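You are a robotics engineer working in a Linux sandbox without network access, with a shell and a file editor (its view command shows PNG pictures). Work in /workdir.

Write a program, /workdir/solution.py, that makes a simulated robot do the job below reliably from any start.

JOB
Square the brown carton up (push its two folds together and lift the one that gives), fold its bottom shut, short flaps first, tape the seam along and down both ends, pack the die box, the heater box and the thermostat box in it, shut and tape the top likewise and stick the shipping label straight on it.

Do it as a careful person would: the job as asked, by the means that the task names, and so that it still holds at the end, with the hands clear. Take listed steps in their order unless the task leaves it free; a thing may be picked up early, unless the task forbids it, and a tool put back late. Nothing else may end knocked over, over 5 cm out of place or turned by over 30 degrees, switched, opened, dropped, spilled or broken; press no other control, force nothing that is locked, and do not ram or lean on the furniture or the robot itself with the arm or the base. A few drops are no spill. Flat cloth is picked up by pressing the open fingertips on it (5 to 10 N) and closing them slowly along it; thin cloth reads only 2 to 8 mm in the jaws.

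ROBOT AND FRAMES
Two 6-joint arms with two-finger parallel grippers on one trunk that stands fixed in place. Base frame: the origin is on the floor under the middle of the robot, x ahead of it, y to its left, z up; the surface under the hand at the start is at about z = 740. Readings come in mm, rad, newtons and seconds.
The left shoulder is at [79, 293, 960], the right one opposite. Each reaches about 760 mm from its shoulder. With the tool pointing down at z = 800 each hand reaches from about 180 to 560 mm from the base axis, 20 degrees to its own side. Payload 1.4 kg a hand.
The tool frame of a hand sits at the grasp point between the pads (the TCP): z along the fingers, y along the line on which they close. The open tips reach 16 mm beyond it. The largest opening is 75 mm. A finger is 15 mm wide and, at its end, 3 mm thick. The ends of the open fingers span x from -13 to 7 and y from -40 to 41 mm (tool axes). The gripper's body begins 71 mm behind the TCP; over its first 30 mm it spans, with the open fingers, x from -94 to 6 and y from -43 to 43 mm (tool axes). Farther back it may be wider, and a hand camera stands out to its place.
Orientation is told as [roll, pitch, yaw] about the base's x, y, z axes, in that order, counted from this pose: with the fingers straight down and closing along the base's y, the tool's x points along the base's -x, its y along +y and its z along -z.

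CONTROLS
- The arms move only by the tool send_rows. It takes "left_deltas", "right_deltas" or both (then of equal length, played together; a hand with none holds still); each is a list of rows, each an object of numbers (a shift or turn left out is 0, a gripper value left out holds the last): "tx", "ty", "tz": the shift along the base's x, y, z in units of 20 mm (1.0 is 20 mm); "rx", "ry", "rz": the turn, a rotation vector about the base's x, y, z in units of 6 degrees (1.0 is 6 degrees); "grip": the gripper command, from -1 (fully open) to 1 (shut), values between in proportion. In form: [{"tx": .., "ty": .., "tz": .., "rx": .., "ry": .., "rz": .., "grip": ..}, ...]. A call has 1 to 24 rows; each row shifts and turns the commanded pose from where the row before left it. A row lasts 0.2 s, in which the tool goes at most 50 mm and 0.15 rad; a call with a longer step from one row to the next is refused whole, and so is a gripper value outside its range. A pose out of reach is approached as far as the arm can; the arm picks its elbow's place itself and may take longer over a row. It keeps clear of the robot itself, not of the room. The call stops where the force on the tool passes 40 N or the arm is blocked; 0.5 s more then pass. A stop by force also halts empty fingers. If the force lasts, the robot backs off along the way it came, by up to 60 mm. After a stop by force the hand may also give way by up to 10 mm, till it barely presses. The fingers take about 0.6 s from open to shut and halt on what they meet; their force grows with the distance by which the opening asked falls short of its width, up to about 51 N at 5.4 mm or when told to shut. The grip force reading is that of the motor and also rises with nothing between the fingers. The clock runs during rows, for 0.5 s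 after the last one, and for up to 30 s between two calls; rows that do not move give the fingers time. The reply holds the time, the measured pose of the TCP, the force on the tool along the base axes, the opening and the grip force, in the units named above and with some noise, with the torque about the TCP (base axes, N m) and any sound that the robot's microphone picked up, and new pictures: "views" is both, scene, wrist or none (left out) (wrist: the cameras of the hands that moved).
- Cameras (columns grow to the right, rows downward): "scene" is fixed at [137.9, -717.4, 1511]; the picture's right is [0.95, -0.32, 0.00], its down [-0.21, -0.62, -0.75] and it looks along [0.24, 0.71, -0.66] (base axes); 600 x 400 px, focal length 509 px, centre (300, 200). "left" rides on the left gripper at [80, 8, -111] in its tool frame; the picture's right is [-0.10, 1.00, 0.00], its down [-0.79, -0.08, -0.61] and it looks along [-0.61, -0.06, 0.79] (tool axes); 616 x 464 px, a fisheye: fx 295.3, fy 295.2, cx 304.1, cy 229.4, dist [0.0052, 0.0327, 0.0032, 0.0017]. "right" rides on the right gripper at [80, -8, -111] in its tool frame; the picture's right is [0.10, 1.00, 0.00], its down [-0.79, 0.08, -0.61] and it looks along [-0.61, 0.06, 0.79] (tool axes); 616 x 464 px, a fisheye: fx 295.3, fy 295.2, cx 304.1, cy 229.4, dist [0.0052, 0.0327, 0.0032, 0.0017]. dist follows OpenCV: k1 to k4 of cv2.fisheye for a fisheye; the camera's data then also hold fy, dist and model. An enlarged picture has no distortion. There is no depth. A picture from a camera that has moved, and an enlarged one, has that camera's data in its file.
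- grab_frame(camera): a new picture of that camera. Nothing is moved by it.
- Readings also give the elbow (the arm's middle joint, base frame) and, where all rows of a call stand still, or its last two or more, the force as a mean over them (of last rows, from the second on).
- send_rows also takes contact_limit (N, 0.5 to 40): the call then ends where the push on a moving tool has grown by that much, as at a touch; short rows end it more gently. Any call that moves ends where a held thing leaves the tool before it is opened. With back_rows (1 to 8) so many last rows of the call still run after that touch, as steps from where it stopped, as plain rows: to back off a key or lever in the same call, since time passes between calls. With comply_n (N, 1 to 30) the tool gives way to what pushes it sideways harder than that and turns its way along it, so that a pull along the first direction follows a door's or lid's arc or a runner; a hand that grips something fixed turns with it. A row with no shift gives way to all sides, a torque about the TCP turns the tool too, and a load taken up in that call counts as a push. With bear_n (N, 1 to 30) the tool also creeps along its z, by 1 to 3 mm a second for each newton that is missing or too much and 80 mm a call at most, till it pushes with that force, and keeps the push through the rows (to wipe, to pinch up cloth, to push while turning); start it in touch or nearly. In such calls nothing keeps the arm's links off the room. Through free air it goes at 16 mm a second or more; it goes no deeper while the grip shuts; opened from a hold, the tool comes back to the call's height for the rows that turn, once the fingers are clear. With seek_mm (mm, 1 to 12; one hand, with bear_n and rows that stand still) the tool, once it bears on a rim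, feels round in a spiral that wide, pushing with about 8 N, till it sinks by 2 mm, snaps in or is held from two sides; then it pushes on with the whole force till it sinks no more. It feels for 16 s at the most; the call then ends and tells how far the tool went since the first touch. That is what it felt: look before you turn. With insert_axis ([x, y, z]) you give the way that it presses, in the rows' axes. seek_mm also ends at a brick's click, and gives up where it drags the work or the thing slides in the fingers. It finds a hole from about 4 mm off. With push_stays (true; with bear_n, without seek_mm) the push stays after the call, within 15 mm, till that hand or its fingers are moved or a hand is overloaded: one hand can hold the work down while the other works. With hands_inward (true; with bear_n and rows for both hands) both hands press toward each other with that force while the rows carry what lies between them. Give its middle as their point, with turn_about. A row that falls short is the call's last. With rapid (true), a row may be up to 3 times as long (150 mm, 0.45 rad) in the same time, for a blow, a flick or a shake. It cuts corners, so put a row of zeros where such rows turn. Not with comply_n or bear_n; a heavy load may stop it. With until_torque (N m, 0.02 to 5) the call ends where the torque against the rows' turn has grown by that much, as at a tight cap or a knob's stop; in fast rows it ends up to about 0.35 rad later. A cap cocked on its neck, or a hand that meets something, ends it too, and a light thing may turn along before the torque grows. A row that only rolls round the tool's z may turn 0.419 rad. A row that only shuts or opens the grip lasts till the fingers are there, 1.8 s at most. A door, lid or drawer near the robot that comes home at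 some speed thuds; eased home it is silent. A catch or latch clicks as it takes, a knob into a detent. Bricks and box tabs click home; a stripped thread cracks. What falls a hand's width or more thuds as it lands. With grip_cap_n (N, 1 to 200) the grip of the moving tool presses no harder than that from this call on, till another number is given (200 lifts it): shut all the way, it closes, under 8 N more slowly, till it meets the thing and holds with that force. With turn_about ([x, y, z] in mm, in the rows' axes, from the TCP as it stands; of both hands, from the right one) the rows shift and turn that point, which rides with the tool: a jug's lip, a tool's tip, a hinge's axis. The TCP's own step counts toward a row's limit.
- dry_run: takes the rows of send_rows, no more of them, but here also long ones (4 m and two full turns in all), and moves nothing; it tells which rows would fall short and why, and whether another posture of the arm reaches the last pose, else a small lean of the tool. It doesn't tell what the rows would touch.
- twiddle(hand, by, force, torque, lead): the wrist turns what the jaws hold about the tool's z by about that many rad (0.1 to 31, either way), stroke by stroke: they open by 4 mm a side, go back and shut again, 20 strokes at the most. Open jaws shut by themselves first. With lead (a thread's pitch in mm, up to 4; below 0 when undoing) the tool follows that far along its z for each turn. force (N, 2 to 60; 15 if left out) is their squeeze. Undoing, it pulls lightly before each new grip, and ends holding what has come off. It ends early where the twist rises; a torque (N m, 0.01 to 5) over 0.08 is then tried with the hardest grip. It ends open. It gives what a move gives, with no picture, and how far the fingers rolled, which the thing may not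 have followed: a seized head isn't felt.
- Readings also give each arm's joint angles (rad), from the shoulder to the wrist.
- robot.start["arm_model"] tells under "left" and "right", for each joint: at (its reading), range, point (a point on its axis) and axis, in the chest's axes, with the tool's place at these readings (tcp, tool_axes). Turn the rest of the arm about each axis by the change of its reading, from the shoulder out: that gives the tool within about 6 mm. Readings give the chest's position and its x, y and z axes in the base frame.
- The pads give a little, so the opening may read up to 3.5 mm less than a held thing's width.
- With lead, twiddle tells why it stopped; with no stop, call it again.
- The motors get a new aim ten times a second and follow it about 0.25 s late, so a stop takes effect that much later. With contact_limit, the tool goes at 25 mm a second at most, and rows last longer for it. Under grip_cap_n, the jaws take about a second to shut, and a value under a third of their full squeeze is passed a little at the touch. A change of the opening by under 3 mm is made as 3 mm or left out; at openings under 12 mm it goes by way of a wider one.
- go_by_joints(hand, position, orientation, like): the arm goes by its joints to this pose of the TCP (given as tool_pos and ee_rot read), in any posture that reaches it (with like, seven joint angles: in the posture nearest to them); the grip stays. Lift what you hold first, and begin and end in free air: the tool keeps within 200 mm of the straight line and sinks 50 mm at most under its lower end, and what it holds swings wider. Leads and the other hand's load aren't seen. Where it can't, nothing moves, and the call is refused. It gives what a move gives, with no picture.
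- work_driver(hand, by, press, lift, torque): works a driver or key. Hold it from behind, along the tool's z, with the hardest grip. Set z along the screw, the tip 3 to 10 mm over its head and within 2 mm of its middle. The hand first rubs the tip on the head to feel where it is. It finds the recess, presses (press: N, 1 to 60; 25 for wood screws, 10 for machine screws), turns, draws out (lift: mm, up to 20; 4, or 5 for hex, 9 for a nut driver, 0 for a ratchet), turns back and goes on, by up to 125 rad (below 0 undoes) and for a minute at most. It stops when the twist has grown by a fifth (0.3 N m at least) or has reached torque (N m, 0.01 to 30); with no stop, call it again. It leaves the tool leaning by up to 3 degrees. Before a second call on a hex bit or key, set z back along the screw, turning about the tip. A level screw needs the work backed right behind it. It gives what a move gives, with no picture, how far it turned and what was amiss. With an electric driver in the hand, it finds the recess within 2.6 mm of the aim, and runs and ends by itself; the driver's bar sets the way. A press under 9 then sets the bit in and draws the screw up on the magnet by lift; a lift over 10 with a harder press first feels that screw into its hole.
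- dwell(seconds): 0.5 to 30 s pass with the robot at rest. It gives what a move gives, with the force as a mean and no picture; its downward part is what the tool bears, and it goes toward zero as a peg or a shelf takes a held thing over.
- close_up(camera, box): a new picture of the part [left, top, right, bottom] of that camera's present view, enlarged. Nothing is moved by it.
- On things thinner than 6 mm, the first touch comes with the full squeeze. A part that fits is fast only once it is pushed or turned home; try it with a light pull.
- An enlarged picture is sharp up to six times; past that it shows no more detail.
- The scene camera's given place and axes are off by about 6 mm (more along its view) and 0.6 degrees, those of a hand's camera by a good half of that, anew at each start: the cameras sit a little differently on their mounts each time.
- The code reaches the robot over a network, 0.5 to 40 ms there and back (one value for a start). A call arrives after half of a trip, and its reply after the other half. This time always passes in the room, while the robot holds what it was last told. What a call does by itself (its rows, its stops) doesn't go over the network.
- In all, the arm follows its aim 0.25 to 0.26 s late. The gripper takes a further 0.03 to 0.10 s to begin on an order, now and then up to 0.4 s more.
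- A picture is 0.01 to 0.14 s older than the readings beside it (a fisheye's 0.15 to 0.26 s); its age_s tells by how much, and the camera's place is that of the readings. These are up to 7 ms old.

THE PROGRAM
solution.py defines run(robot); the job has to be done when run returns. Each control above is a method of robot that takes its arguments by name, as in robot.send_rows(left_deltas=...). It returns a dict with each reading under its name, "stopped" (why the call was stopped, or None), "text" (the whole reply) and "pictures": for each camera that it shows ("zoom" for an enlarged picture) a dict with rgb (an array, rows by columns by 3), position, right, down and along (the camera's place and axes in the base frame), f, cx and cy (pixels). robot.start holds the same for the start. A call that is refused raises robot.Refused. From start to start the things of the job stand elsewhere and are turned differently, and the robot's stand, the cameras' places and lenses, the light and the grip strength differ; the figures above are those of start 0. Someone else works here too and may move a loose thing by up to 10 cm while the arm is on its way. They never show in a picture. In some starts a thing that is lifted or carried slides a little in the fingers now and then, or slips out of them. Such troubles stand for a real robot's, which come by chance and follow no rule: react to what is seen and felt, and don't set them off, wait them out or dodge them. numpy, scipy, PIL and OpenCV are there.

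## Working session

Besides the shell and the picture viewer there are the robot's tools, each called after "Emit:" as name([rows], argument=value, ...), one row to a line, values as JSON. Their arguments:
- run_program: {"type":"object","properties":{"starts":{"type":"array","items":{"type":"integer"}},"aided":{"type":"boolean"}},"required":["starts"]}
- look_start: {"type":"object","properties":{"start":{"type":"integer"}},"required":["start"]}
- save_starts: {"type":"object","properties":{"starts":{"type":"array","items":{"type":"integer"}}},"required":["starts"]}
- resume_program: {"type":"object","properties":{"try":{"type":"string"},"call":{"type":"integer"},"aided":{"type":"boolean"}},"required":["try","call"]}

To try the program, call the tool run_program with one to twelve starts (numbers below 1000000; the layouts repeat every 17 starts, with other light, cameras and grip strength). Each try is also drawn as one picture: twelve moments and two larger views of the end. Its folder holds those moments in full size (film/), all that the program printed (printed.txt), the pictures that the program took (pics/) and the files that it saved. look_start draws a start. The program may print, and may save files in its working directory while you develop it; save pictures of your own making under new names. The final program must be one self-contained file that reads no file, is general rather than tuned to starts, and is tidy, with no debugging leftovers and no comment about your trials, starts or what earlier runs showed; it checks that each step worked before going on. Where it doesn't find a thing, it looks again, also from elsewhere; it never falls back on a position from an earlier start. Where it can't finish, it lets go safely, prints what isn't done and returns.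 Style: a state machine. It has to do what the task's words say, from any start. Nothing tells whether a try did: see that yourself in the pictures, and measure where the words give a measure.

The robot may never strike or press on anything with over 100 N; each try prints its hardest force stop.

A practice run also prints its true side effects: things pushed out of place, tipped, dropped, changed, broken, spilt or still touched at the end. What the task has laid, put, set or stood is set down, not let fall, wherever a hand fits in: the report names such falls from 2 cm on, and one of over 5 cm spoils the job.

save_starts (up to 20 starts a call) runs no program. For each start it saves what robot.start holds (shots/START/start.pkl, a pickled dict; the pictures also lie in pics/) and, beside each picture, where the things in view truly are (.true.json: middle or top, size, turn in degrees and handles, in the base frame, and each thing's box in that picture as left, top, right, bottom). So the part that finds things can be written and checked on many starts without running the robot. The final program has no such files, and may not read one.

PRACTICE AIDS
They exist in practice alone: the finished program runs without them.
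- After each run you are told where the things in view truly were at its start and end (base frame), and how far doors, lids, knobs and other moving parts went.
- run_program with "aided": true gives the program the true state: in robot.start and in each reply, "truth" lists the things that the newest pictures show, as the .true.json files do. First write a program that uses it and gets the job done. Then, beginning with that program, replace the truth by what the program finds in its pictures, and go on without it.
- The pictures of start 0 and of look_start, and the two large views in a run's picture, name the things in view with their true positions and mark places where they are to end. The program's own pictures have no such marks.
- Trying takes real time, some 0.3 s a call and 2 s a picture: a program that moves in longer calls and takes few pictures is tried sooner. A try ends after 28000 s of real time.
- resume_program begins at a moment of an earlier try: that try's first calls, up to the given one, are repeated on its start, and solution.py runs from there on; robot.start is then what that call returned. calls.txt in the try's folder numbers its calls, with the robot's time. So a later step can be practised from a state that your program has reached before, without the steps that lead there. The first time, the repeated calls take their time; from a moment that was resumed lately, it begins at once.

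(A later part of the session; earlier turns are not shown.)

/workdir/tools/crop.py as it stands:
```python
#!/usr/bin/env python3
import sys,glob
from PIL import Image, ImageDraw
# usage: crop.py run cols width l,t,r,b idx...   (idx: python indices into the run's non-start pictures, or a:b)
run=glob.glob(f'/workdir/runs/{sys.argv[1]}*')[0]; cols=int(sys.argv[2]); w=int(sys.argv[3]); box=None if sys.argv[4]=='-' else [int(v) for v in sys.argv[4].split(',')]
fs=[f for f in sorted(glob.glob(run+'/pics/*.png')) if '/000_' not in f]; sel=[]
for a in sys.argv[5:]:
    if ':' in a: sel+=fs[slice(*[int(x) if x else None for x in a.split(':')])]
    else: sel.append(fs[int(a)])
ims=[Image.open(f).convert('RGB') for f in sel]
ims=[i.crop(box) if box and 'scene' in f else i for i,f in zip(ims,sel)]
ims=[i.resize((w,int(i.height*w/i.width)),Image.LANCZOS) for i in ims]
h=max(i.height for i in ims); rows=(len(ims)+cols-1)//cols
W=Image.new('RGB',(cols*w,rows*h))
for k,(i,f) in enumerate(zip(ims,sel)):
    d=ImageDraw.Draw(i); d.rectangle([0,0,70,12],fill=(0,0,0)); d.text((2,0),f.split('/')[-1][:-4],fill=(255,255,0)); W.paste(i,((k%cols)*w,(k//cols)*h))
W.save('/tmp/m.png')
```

Emit:
resume_program(try="055_start7", call=383, aided=true)

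```text
start 7: the program ran to its end; ended at 464 s after 35 calls; force stops 0; side effects: none; picture: runs/057_start7/film.png
truly, at the start (base frame, mm): brown carton middle [395.0, -84.0, 742.0], turned -103.0 degrees; die box middle [309.0, 111.0, 760.0], turned -2.0 degrees; brown carton inside top [351.0, -74.0, 813.0], turned -103.0 degrees; heater box middle [246.0, 216.0, 758.0], turned -96.0 degrees; thermostat box middle [367.0, 236.0, 759.0], turned -125.0 degrees; shipping label middle [493.0, 194.0, 815.0], turned -114.0 degrees; label feeder middle [517.0, 184.0, 777.0], turned -114.0 degrees; brown carton left bottom flap middle [321.0, -36.0, 748.0], turned to 0.0 degrees (shut 90.0, open 0.0); brown carton front bottom flap middle [310.0, -65.0, 742.0], turned to 0.0 degrees (shut 90.0, open 0.0); brown carton left wall middle [401.0, -55.0, 748.0], turned to 2.0 degrees (shut 90.0, open 0.0); brown carton back bottom flap middle [280.0, -201.0, 751.0], turned to 0.0 degrees (shut 90.0, open 0.0); brown carton back wall middle [364.0, -220.0, 751.0], turned to 178.0 degrees (shut 90.0, open 0.0); brown carton left top flap middle [482.0, -73.0, 748.0], turned to 0.0 degrees (shut 90.0, open 0.0); brown carton front top flap middle [479.0, -103.0, 742.0], turned to 0.0 degrees (shut 90.0, open 0.0); brown carton back top flap middle [448.0, -239.0, 751.0], turned to 0.0 degrees (shut 90.0, open 0.0); leaflet middle [675.0, -159.0, 873.0], turned -77.0 degrees
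truly, at the end (base frame, mm): brown carton middle [373.0, -169.0, 861.0], turned -25.0 degrees; die box middle [309.0, 111.0, 760.0], turned -2.0 degrees; brown carton inside top [404.0, -104.0, 906.0], turned -25.0 degrees; heater box middle [246.0, 216.0, 758.0], turned -96.0 degrees; thermostat box middle [367.0, 236.0, 759.0], turned -125.0 degrees; shipping label middle [407.0, -109.0, 914.0], turned -115.0 degrees; brown carton left bottom flap middle [347.0, -78.0, 908.0], turned to 90.0 degrees (shut 90.0, open 0.0); brown carton left wall middle [315.0, -61.0, 861.0], turned to 87.2 degrees (shut 90.0, open 0.0); brown carton front bottom flap middle [389.0, -137.0, 912.0], turned to 90.3 degrees (shut 90.0, open 0.0); brown carton back bottom flap middle [426.0, -74.0, 912.0], turned to 90.3 degrees (shut 90.0, open 0.0); brown carton right bottom flap middle [468.0, -133.0, 908.0], turned to 90.0 degrees (shut 90.0, open 0.0); brown carton left top flap middle [315.0, -61.0, 779.0], turned to 0.0 degrees (shut 90.0, open 0.0); brown carton back wall middle [441.0, -42.0, 861.0], turned to 92.8 degrees (shut 90.0, open 0.0); brown carton right wall middle [499.0, -149.0, 861.0], turned to 87.2 degrees (shut 90.0, open 0.0); brown carton front top flap middle [373.0, -169.0, 775.0], turned to -1.0 degrees (shut 90.0, open 0.0); brown carton back top flap middle [441.0, -43.0, 775.0], turned to 1.5 degrees (shut 90.0, open 0.0)
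truly, parts that move: brown carton left bottom flap turns from 90 (shut) to 0 (open) degrees: 0 at the start, 0 to 90 on the way, 90 at the end; brown carton front bottom flap turns from 90 (shut) to 0 (open) degrees: 0 at the start, 0 to 90.3 on the way, 90.3 at the end; brown carton left wall turns from 90 (shut) to 0 (open) degrees: 2 at the start, 2 to 87.2 on the way, 87.2 at the end; brown carton back bottom flap turns from 90 (shut) to 0 (open) degrees: 0 at the start, 0 to 90.3 on the way, 90.3 at the end; brown carton back wall turns from 90 (shut) to 0 (open) degrees: 178 at the start, 92.8 to 178 on the way, 92.8 at the end; brown carton left top flap turns from 90 (shut) to 0 (open) degrees: 0 at the start, 0 to 0 on the way, 0 at the end; brown carton front top flap turns from 90 (shut) to 0 (open) degrees: 0 at the start, -2.1 to 1.3 on the way, -1 at the end; brown carton back top flap turns from 90 (shut) to 0 (open) degrees: 0 at the start, 0 to 4 on the way, 1.5 at the end
[ 405.  -111.5  914. ]
[389] 10 t=435 | l [369.2 -99.2 932. ] e[ 2.7 -5.6  0.5] r0.3 F[0. 0. 0.] g0.2 | r [ 401.4 -325.2  985.1] e[1.4 4.8 5.1] r1.3 F[0. 0. 1.] g0.0
[391] 10 [{'centre': [408.0, -116.0, 925.0], 'yaw': -115.0, 'tilt': 1, 'foot_top_z': [914.0, 937.0]}]
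[392] IK MISS 29
[393] pin t=442 | l [369.2 -98.5 931.1] e[ 2.7 -5.  -0.4] r0.6 F[-1. -2.  1.] g0.2 | r [ 436.6 -127.9  914. ] e[-1.  -1.2  0. ] r0.4 F[-0. -1. 10.] g0.0
[394] pin [{'centre': [408.0, -115.0, 924.0], 'yaw': -115.0, 'tilt': 1, 'foot_top_z': [914.0, 935.0]}]
[396] open t=444 | l [364.3 -92.4 929.6] e[ 1.9 -0.7  1.6] r0.6 F[ 2. -3.  0.] g22.0 | r [ 436.8 -127.3  913.8] e[-0.8 -0.5 -0.2] r0.3 F[-1. -2. 10.] g0.0
[397] open [{'centre': [406.0, -113.0, 916.0], 'yaw': -115.0, 'tilt': 5, 'foot_top_z': [914.0, 919.0]}]
[399] back12 t=446 | l [356.9 -91.  929.5] e[ 1.8 -2.8  1.5] r0.7 F[ 2. -3. -1.] g22.0 | r [ 437.  -127.   913.8] e[-0.7 -0.3 -0.2] r0.4 F[-1. -2.  9.] g0.0
[400] back12 [{'centre': [406.0, -113.0, 916.0], 'yaw': -115.0, 'tilt': 5, 'foot_top_z': [914.0, 918.0]}]
[401] back24 t=447 | l [345.1 -87.2 929.6] e[ 0.9 -4.1  1.5] r1.2 F[ 1. -4.  0.] g22.0 | r [ 437.1 -126.9  913.8] e[-0.6 -0.2 -0.2] r0.4 F[-1. -1. 11.] g0.0
[402] back24 [{'centre': [406.0, -113.0, 916.0], 'yaw': -115.0, 'tilt': 5, 'foot_top_z': [914.0, 918.0]}]
[403] back36 t=449 | l [334.3 -81.6 929.4] e[ 0.9 -3.5  1.4] r0.8 F[ 2. -3. -0.] g22.0 | r [ 437.1 -126.9  913.7] e[-0.6 -0.2 -0.3] r0.4 F[-1. -1. 10.] g0.0
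[404] back36 [{'centre': [406.0, -113.0, 916.0], 'yaw': -115.0, 'tilt': 5, 'foot_top_z': [914.0, 918.0]}]
[405] back50 t=451 | l [321.6 -74.1 928.8] e[ 0.9 -1.9  0.7] r0.4 F[ 2. -2. -0.] g22.0 | r [ 437.2 -126.8  913.7] e[-0.5 -0.1 -0.3] r0.4 F[-0. -2. 11.] g0.0
[406] back50 [{'centre': [406.0, -113.0, 916.0], 'yaw': -115.0, 'tilt': 5, 'foot_top_z': [914.0, 918.0]}]
[408] away t=453 | l [282.2 -53.4 971.7] e[-1.5  1.6  0.6] r0.3 F[ 1.  1. -2.] g22.2 | r [ 437.2 -126.6  913.7] e[-0.5  0.1 -0.3] r0.5 F[-1. -2. 11.] g0.0
[409] away [{'centre': [406.0, -113.0, 916.0], 'yaw': -115.0, 'tilt': 5, 'foot_top_z': [913.0, 918.0]}]
[412] IK MISS 7
[414] IK MISS 8
[416] IK MISS 8
[416] done t=464 | l [281.4 -53.8 973.7] e[-2.4  1.2  2.7] r0.3 F[ 1.  1. -2.] g22.2 | r [ 338.7 -244.6  989.3] e[-3.5  0.9 -0.6] r0.3 F[2. 1. 0.] g0.0
[417] done [{'centre': [407.0, -109.0, 914.0], 'yaw': -115.0, 'tilt': 0, 'foot_top_z': [914.0, 914.0]}]
== CK laid call 418
```

```bash
cd /workdir; python3 tools/crop.py 057 4 400 - 2:
```

```text
(no output)
```

View /tmp/m.png

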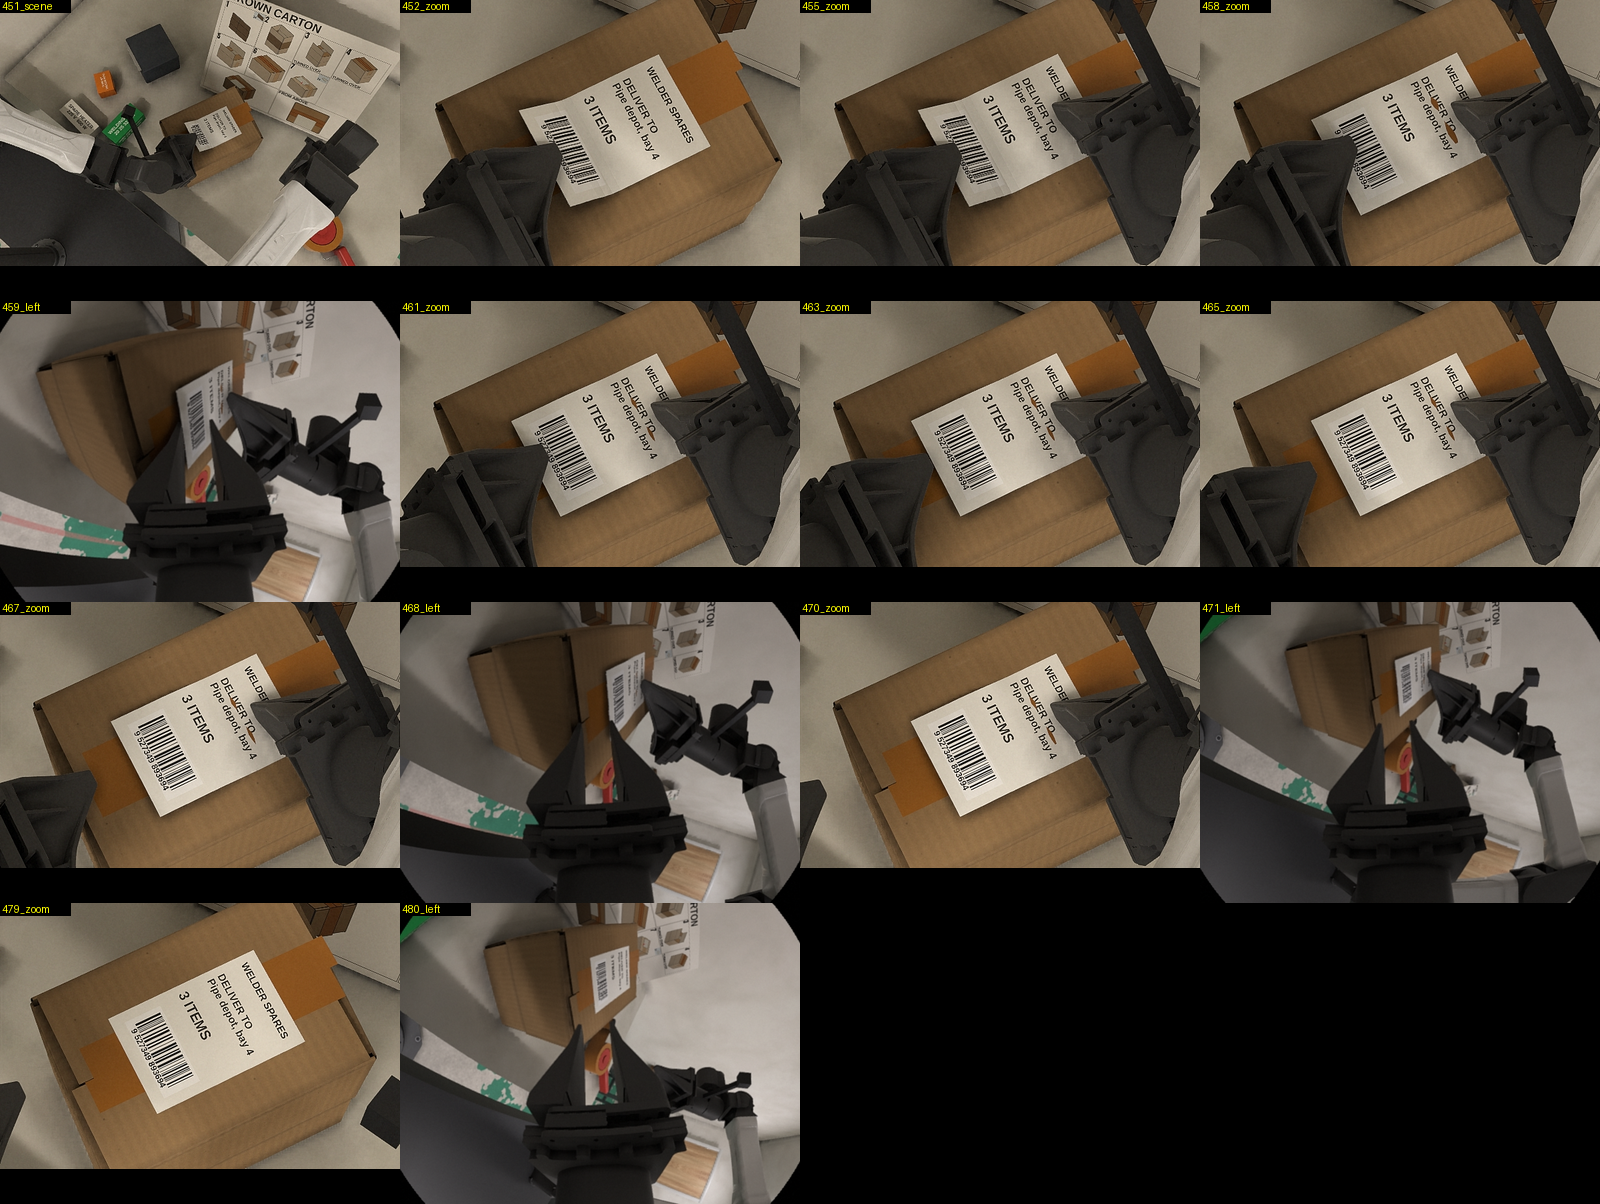

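```bash
cd /workdir; ls; ls dev tools; cat mk.sh
```

```text
__pycache__
dev
mk.sh
pics
runs
shots
solution.py
start0
tools
dev:
base.py
cam.py
dbg.py
e1.py
e10.py
e11.py
e12.py
e12_stood.py
e13.py
e14.py
e15.py
e16.py
e17.py
e18.py
e19.py
e2.py
e20.py
e21.py
e22.py
e23.py
e24.py
e25.py
e26.py
e27.py
e28.py
e29.py
e3.py
e30.py
e31.py
e32.py
e33.py
e4.py
e5.py
e6.py
e7.py
e8.py
e9.py
kin.py
kin_old.py
lib.py

tools:
aik.py
crop.py
env.py
mont.py
#!/bin/bash
# usage: [CK=runs/NNN/ck_x.pkl] ./mk.sh a b c
cd /workdir
: > solution.py
for f in "$@"; do cat dev/$f.py >> solution.py; done
if [ -n "$CK" ]; then f=$(ls $CK); echo "RESUME = '$(base64 -w0 $f)'" >> solution.py; python3 -c "import pickle,sys;d=pickle.load(open('$f','rb'));print('$f','call',d['n'])"; fi
python3 -m py_compile solution.py
```

```bash
cd /workdir; cat dev/base.py dev/kin.py dev/cam.py dev/dbg.py
```

```text
import math
import numpy as np
import cv2
from scipy.spatial.transform import Rotation

EX, EY, EZ = np.eye(3)
DOWN = np.diag([-1.0, 1.0, -1.0])
HANDS = ('left', 'right')
TABLE = 740.0
TIP = 16.0


def V(*values):
    return np.array(values, float)


def unit(v):
    return np.asarray(v, float)/np.linalg.norm(v)


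def norm(v):
    return float(np.linalg.norm(v))


def exp_rot(v):
    return cv2.Rodrigues(np.asarray(v, float))[0]


def log_rot(R):
    v = V(R[2, 1] - R[1, 2], R[0, 2] - R[2, 0], R[1, 0] - R[0, 1])/2
    s, c = norm(v), (R[0, 0] + R[1, 1] + R[2, 2] - 1)/2
    if c < -0.95:
        return Rotation.from_matrix(R).as_rotvec()
    return v if s < 1e-9 else v*(math.atan2(s, c)/s)


def rot(axis, degrees):
    return exp_rot(unit(axis)*math.radians(degrees))


def rz(degrees):
    return rot(EZ, degrees)


def sind(a):
    return math.sin(math.radians(a))


def cosd(a):
    return math.cos(math.radians(a))


def heading(v):
    return math.degrees(math.atan2(v[1], v[0]))


def wrap(a, period=360.0):
    return (a + period/2) % period - period/2


def frame(z, y=None, x=None):
    """Tool axes from the fingers' direction and a wish for the y or the x axis."""
    z = unit(z)
    x = unit(np.cross(y, z)) if y is not None else unit(np.asarray(x, float) - z*np.dot(x, z))
    return np.column_stack([x, np.cross(z, x), z])


class Trouble(Exception):
    """A step did not work."""
class Arm:
    """Kinematics of one arm, and what it takes to make its soft joints arrive."""
    JOINTS = [0, 1, 3, 4, 5, 6]
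    STIFFNESS = V(80, 80, 80, 10, 10, 10)
    FRICTION = V(6, 21, 19, 21, 17, 17)*1e-3

    def __init__(self, model, chest):
        self.at = V(*model['at'])[self.JOINTS]
        self.range = np.array(model['range'])[self.JOINTS]
        self.points = np.array(model['point'])[self.JOINTS] + chest
        self.axes = np.array([unit(model['axis'][j]) for j in self.JOINTS])
        self.tcp = V(*model['tcp']) + chest
        u, _, vt = np.linalg.svd(np.array(model['tool_axes']).T)
        self.tool = u @ vt
        self.base = self.points[0]
        self.load = None
        self.sag, self.drag = np.zeros(6), self.FRICTION.copy()
        self.doubt = np.array([np.diag([10e-3, 0.3*f])**2 for f in self.FRICTION])
        self.rest(self.at)

    def rest(self, q):
        """Takes these joint angles as both wanted and commanded."""
        self.q, self.believed, self.seen, self.command = (np.array(q) for _ in range(4))
        self.side, self.effort, self.trim = np.zeros(6), np.zeros(6), np.zeros(6)
        self.sent = self.fk(self.q)[:2]

    def fk(self, q):
        R, t = np.eye(3), np.zeros(3)
        points, axes = np.empty((6, 3)), np.empty((6, 3))
        for i in range(6):
            points[i], axes[i] = R @ self.points[i] + t, R @ self.axes[i]
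            R = R @ exp_rot(self.axes[i]*(q[i] - self.at[i]))
            t = points[i] - R @ self.points[i]
        return R @ self.tcp + t, R @ self.tool, points, axes

    @staticmethod
    def levers(point, points, axes):
        d = point - points
        return axes[:, [1, 2, 0]]*d[:, [2, 0, 1]] - axes[:, [2, 0, 1]]*d[:, [1, 2, 0]]

    def ik(self, p, R, q=None, margin=0.04, steps=30):
        """Joint angles nearest to q for this pose, and how far (mm) they miss it."""
        q = np.array(self.at if q is None else q)
        low, high = self.range[:, 0] + margin, self.range[:, 1] - margin
        for _ in range(steps):
            at, axes_now, points, axes = self.fk(q)
            e = np.concatenate([(p - at)/150, log_rot(R @ axes_now.T)])
            if norm(e) < 5e-4:
                break
            J = np.vstack([self.levers(at, points, axes).T/150, axes.T])
            dq = J.T @ np.linalg.solve(J @ J.T + 2e-3*np.eye(6), e)
            held = ((q <= low) & (dq < 0)) | ((q >= high) & (dq > 0))
            if held.any():
                J[:, held] = 0
                dq = J.T @ np.linalg.solve(J @ J.T + 2e-2*np.eye(6), e)
            q = np.clip(q + dq*min(1.0, 0.4/(np.abs(dq).max() + 1e-9)), low, high)
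        return q, 150*norm(e)

    def bend(self, q, force, point):
        """How far the joints must be wound up to exert this force at a point (tool axes)."""
        p, R, points, axes = self.fk(q)
        torque = self.levers(p + R @ point, points, axes) @ force/1000
        if self.load is not None:
            weight, centre = self.load
            torque = torque + self.levers(p + R @ centre, points, axes)[:, 2]*weight/1000
        return torque/self.STIFFNESS

    def aim(self, q, effort):
        """The pose to command so that the joints come to q."""
        self.side = np.clip(self.side + (q - self.believed)/0.004, -1, 1)
        self.q = self.believed = q
        self.effort = effort
        self.command = np.clip(q + self.sag + self.side*self.drag + effort, self.range[:, 0] + 0.004, self.range[:, 1] - 0.004)
        return self.fk(self.command)[:2]

    def observe(self, q):
        """In free air: learns each joint's sag and friction (a Kalman filter) from where it came to rest."""
        moved, wound = q - self.seen, self.command - q - self.effort
        for j in range(6):
            P = self.doubt[j] + np.diag([2e-3 + 0.01*min(1.0, norm(moved)), 3e-4])**2
            if abs(self.side[j]) > 0.95 and moved[j]*self.side[j] > 0.006:
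                H = V(1, np.sign(self.side[j]))
                gain = P @ H/(H @ P @ H + 4e-3**2)
                step = gain*np.clip(wound[j] - self.sag[j] - H[1]*self.drag[j], -0.04, 0.04)
                self.sag[j] += step[0]
                self.drag[j] = np.clip(self.drag[j] + step[1], 0.4*self.FRICTION[j], 2*self.FRICTION[j])
                P = P - np.outer(gain, H @ P)
            self.doubt[j] = P
        self.sag = np.clip(self.sag, wound - 1.2*self.drag, wound + 1.2*self.drag)
        self.side = np.clip((wound - self.sag)/self.drag, -1, 1)
        self.believed = self.seen = q

    def steer(self, q, normals, point, gain):
        """In touch: winds the joints up against the error that lies across these directions."""
        error = self.q - q
        if len(normals):
            p, R, points, axes = self.fk(self.q)
            N = self.levers(p + R @ point, points, axes) @ np.array(normals).T
            give = N/self.STIFFNESS[:, None]
            error = error - give @ np.linalg.solve(N.T @ give, N.T @ error)
        self.trim = self.trim + gain*error
        self.seen = q


class Goal:
    """Where a point of the tool is to go, with the tool's axes, the grip and the push there."""

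    def __init__(self, at=None, R=None, grip=None, push=None, point=(0, 0, TIP), q=None):
        self.at, self.R, self.grip, self.q = at, R, grip, q
        self.touch = push is not None
        self.push = np.zeros(3) if push is None else np.asarray(push, float)
        self.point = np.asarray(point, float)


class Rig:
    """Both arms: turns goals into rows and keeps the readings."""

    def __init__(self, robot):
        self.robot = robot
        self.now = robot.start
        chest = V(*robot.start['chest position'])
        self.arm = {h: Arm(robot.start['arm_model'][h], chest) for h in HANDS}
        for h in HANDS:
            self.take_over(h)

    def call(self, name, **arguments):
        reply = getattr(self.robot, name)(**arguments)
        if 'left_tool_pos' in reply:
            self.now = reply
        return reply

    def pose(self, h):
        return V(*self.now[h + '_tool_pos']), Rotation.from_euler('xyz', self.now[h + '_ee_rot']).as_matrix() @ DOWN

    def where(self, h, point=(0, 0, TIP)):
        p, R = self.pose(h)
        return p + R @ V(*point)

    def wanted(self, h, point=(0, 0, TIP)):
        p, R = self.arm[h].fk(self.arm[h].q)[:2]
        return p + R @ V(*point), R

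    def joints(self, h):
        return self.arm[h].ik(*self.pose(h), V(*self.now[h + '_joint angles'])[Arm.JOINTS], margin=-0.2, steps=3)[0]

    def gap(self, h):
        return self.now[h + '_finger_gap']

    def take_over(self, h):
        """Goes on from the measured pose, as the robot does after a stop."""
        self.arm[h].rest(self.joints(h))
        self.arm[h].sent = self.pose(h)

    def leg(self, h, goal, speed, turn):
        """Number of rows to a goal, and the joints as a function of the share of the way."""
        arm = self.arm[h]
        q0 = arm.q
        p0, R0 = self.wanted(h, goal.point)
        if goal.q is not None:
            p, R = arm.fk(goal.q)[:2]
            far = max(norm(p + R @ goal.point - p0)/speed, math.degrees(np.abs(goal.q - q0).max())/turn)
            return far/0.2, lambda s: q0 + s*(goal.q - q0)
        shift = np.zeros(3) if goal.at is None else goal.at - p0
        swing = np.zeros(3) if goal.R is None else log_rot(goal.R @ R0.T)

        def joints(s):
            R = exp_rot(s*swing) @ R0
            q, miss = arm.ik(p0 + s*shift - R @ goal.point, R, arm.q)
            self.miss = max(self.miss, miss)
            return q
        return max(norm(shift)/speed, math.degrees(norm(swing))/turn)/0.2, joints

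    def move(self, speed=200, turn=40, hold=0, settle=0, cap=None, **ways):
        """Moves the named hands through their goals, in step; False if the robot stopped."""
        ways = {h: w if isinstance(w, list) else [w] for h, w in ways.items() if w}
        rows = {h: [] for h in ways}
        self.miss = 0.0
        last = max(map(len, ways.values())) - 1
        for k in range(last + 1):
            goals = {h: w[min(k, len(w) - 1)] for h, w in ways.items()}
            legs = {h: self.leg(h, g, speed, turn) for h, g in goals.items()}
            length = max(leg[0] for leg in legs.values())
            head, tail = [0.5]*(k == 0 and length > 1.5), [0.6, 0.25]*(k == last)
            steps = head + [1.0]*max(k < last, math.ceil(length - sum(head + tail) - 0.05)) + tail
            effort = {h: self.arm[h].effort for h in ways}
            for h, g in goals.items():
                if not g.touch:
                    self.arm[h].trim = np.zeros(6)
            for s in np.cumsum(steps)/sum(steps):
                aims = {}
                for h, g in goals.items():
                    arm, q = self.arm[h], legs[h][1](s)
                    aims[h] = arm.aim(q, (1 - s)*effort[h] + s*(arm.bend(q, g.push, g.point) + arm.trim))
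                self.add_rows(rows, aims, {h: g.grip for h, g in goals.items()})
        for h in rows:
            rows[h] += [{'tx': 0.0}]*hold
        if not self.send(rows, **({'grip_cap_n': cap} if cap else {})):
            return False
        free = [h for h, g in goals.items() if not g.touch]
        for h in goals:
            if h in free:
                self.arm[h].observe(self.joints(h))
            else:
                self.arm[h].seen = self.joints(h)
        for _ in range(3*bool(settle)):
            off = {h: Goal(point=goals[h].point) for h in free
                   if norm(self.where(h, goals[h].point) - self.wanted(h, goals[h].point)[0]) > settle}
            if not off or not self.move(**off):
                break
        return True

    def steer(self, h, normals=(), point=(0, 0, TIP), gain=0.6):
        self.arm[h].steer(self.joints(h), normals, V(*point), gain)

    def add_rows(self, rows, aims, grips):
        steps = {h: np.concatenate([(p - self.arm[h].sent[0])/20, np.degrees(log_rot(R @ self.arm[h].sent[1].T))/6])
                 for h, (p, R) in aims.items()}
        parts = math.ceil(max(max(norm(s[:3])/2.48, norm(s[3:])/1.42, 1e-6) for s in steps.values()))
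        for h, step in steps.items():
            row = dict(zip(('tx', 'ty', 'tz', 'rx', 'ry', 'rz'), map(float, step/parts)))
            if grips.get(h) is not None:
                row['grip'] = float(grips[h])
            rows[h] += [row]*parts
            self.arm[h].sent = aims[h]

    def send(self, rows, **options):
        for i in range(0, len(next(iter(rows.values()))), 24):
            reply = self.call('send_rows', **{h + '_deltas': r[i:i + 24] for h, r in rows.items()}, **options)
            if reply['stopped'] or 'out of reach' in reply['text']:
                for h in rows:
                    self.take_over(h)
                return False
        return True
def project(pic, P):
    """Pixels of base-frame points."""
    d = np.asarray(P, float) - pic['position']
    x, y, z = d @ pic['right'], d @ pic['down'], d @ pic['along']
    if pic.get('model') == 'fisheye':
        r = np.hypot(x, y) + 1e-9
        t = np.arctan2(r, z); k = pic['dist']
        s = t*(1 + k[0]*t**2 + k[1]*t**4 + k[2]*t**6 + k[3]*t**8)/r
        return np.stack([pic['cx'] + pic['f']*x*s, pic['cy'] + pic['fy']*y*s], -1)
    z = np.maximum(z, 1e-3)
    return np.stack([pic['cx'] + pic['f']*x/z, pic['cy'] + pic['f']*y/z], -1)

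def rays(pic, uv):
    uv = np.asarray(uv, float)
    x = (uv[..., 0]-pic['cx'])/pic['f']; y = (uv[..., 1]-pic['cy'])/pic.get('fy', pic['f'])
    z = np.ones_like(x)
    if pic.get('model') == 'fisheye':
        r = np.hypot(x, y) + 1e-9; t = r.copy(); k = pic['dist']
        for _ in range(8):
            t = t - (t*(1 + k[0]*t**2 + k[1]*t**4 + k[2]*t**6 + k[3]*t**8) - r)/(1 + 3*k[0]*t**2 + 5*k[1]*t**4 + 7*k[2]*t**6 + 9*k[3]*t**8)
        x, y, z = x*np.sin(t)/r, y*np.sin(t)/r, np.cos(t)
    d = x[..., None]*pic['right'] + y[..., None]*pic['down'] + z[..., None]*pic['along']
    return d/np.linalg.norm(d, axis=-1, keepdims=True)

def on_plane(pic, uv, z):
    d = rays(pic, uv)
    return pic['position'] + d*((z - pic['position'][2])/d[..., 2])[..., None]

def rectify(pic, origin, ax, ay, nx, ny, step, img=None):
    """Picture of the plane origin + i*step*ax + j*step*ay."""
    i, j = np.meshgrid(np.arange(nx), np.arange(ny))
    P = origin + step*(i[..., None]*ax + j[..., None]*ay)
    uv = (project(pic, P) - 0.5).astype(np.float32)
    return cv2.remap(pic['rgb'] if img is None else img, uv[..., 0], uv[..., 1], cv2.INTER_LINEAR)
np.set_printoptions(precision=1, suppress=True, linewidth=200)
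class Dev(Rig):
    def __init__(s, robot):
        s.T = {}; s.newest = []; s.n = 0
        s.note(robot.start); Rig.__init__(s, robot)
    def note(s, r):
        if r.get('truth'):
            s.newest = r['truth']
            for t in r['truth']: s.T[t['name'].replace('brown carton ', '')] = t
    def call(s, name, **kw):
        s.n += 1
        r = Rig.call(s, name, **kw); s.note(r)
        if r.get('stopped'): print(f'[{s.n}] STOPPED', r['stopped'])
        extra = [l for l in r['text'].split('\n') if not l.startswith(('left_','right_','clock','chest','left joints','right joints','stopped','truth','stops so far'))]
        if extra and name=='send_rows': print(f'[{s.n}] TEXT', extra)
        return r
    def move(s, **kw):
        ok = Rig.move(s, **kw)
        if s.miss > 3: print(f'[{s.n}] IK MISS {s.miss:.0f}')
        return ok
    def show(s, tag='', hands=HANDS):
        o = f"[{s.n}] {tag} t={s.now['clock']:.0f}"
        for h in hands:
            p, R = s.pose(h); pc, Rc = s.wanted(h)
            o += f" | {h[0]} {s.where(h)} e{s.where(h)-pc} r{np.degrees(norm(log_rot(R@Rc.T))):.1f} F{V(*s.now[h+'_contact_force']).round()} g{s.gap(h):.1f}"
        print(o)
    def pic(s, cam):
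        return s.call('grab_frame', camera=cam)['pictures'][cam]
    def zoom(s, cam, box):
        w, h = (600, 400) if cam == 'scene' else (616, 464)
        return s.call('close_up', camera=cam, box=[int(v) for v in np.clip(box, 0, [w, h, w, h])])['pictures']['zoom']
def cstate(b, tag='', cam=None, walls=False):
    if cam: b.pic(cam)
    T = b.T; o = []
    names = {t['name'].replace('brown carton ', '') for t in b.newest}
    if 'brown carton' in names: t = T['brown carton']; o.append(f"C{t['centre']} yaw{t['yaw']} tilt{t['tilt']}")
    if 'inside' in names and 'brown carton' not in names: t = T['inside']; o.append(f"in{t['top']} yaw{t['yaw']}")
    for n in sorted(names):
        t = T[n]
        if 'now' in t and (not walls or 'wall' in n): o.append(''.join(w[0] if w!='back' else 'k' for w in n.split()[:2])+f"={t['now']:.0f}")
    print(f'[{b.n}]', tag, ' '.join(o))
import pickle, base64
RESUME = None
def checkpoint(b, name, S):
    d = dict(n=b.n, T=b.T, newest=b.newest, now={k: v for k, v in b.now.items() if k not in ('pictures',)}, arms={h: b.arm[h].__dict__ for h in HANDS}, S=S, name=name)
    pickle.dump(d, open(f'ck_{name}.pkl', 'wb'))
    print(f'== CK {name} call {b.n}')
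def stages(robot, *fs):
    S = {}; skip = None
    if RESUME:
        d = pickle.loads(base64.b64decode(RESUME))
        b = Dev.__new__(Dev); b.robot = robot; b.n = d['n']; b.T = d['T']; b.newest = d['newest']; b.now = d['now']; b.arm = {}
        for h in HANDS:
            a = Arm.__new__(Arm); a.__dict__.update(d['arms'][h]); b.arm[h] = a
            if not hasattr(a,'sag'):
                a.sag=np.zeros(6); a.drag=a.FRICTION.copy(); a.doubt=np.array([np.diag([20e-3, 0.3*f])**2 for f in a.FRICTION])
                a.command=a.ik(*a.sent,a.q,margin=-0.2)[0]; a.believed=a.seen=b.joints(h); a.trim=np.zeros(6)
                if np.abs(a.effort).max()<1e-6 or a.load is not None: a.observe(a.seen)
        S = d['S']; skip = d['name']
        names = [f.__name__ for f in fs]
        if skip in names: fs = fs[names.index(skip)+1:]
    else:
        b = Dev(robot)
    for f in fs:
        f(b, S); checkpoint(b, f.__name__, S)
def cfull(b, tag='', cam='scene'):
    if cam: b.pic(cam)
    o=[]
    for t in b.newest:
        n=t['name'].replace('brown carton ','')
        if 'carton' in t['name'] and n!='inside':
            o.append((''.join(w[0] if w!='back' else 'k' for w in n.split()[:2]))+str([int(x) for x in t['centre']]).replace(' ','')+(f"={t['now']:.0f}" if 'now' in t else f"y{t['yaw']:.0f}t{t['tilt']}"))
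    print(f'[{b.n}]',tag,' '.join(sorted(o)))
```

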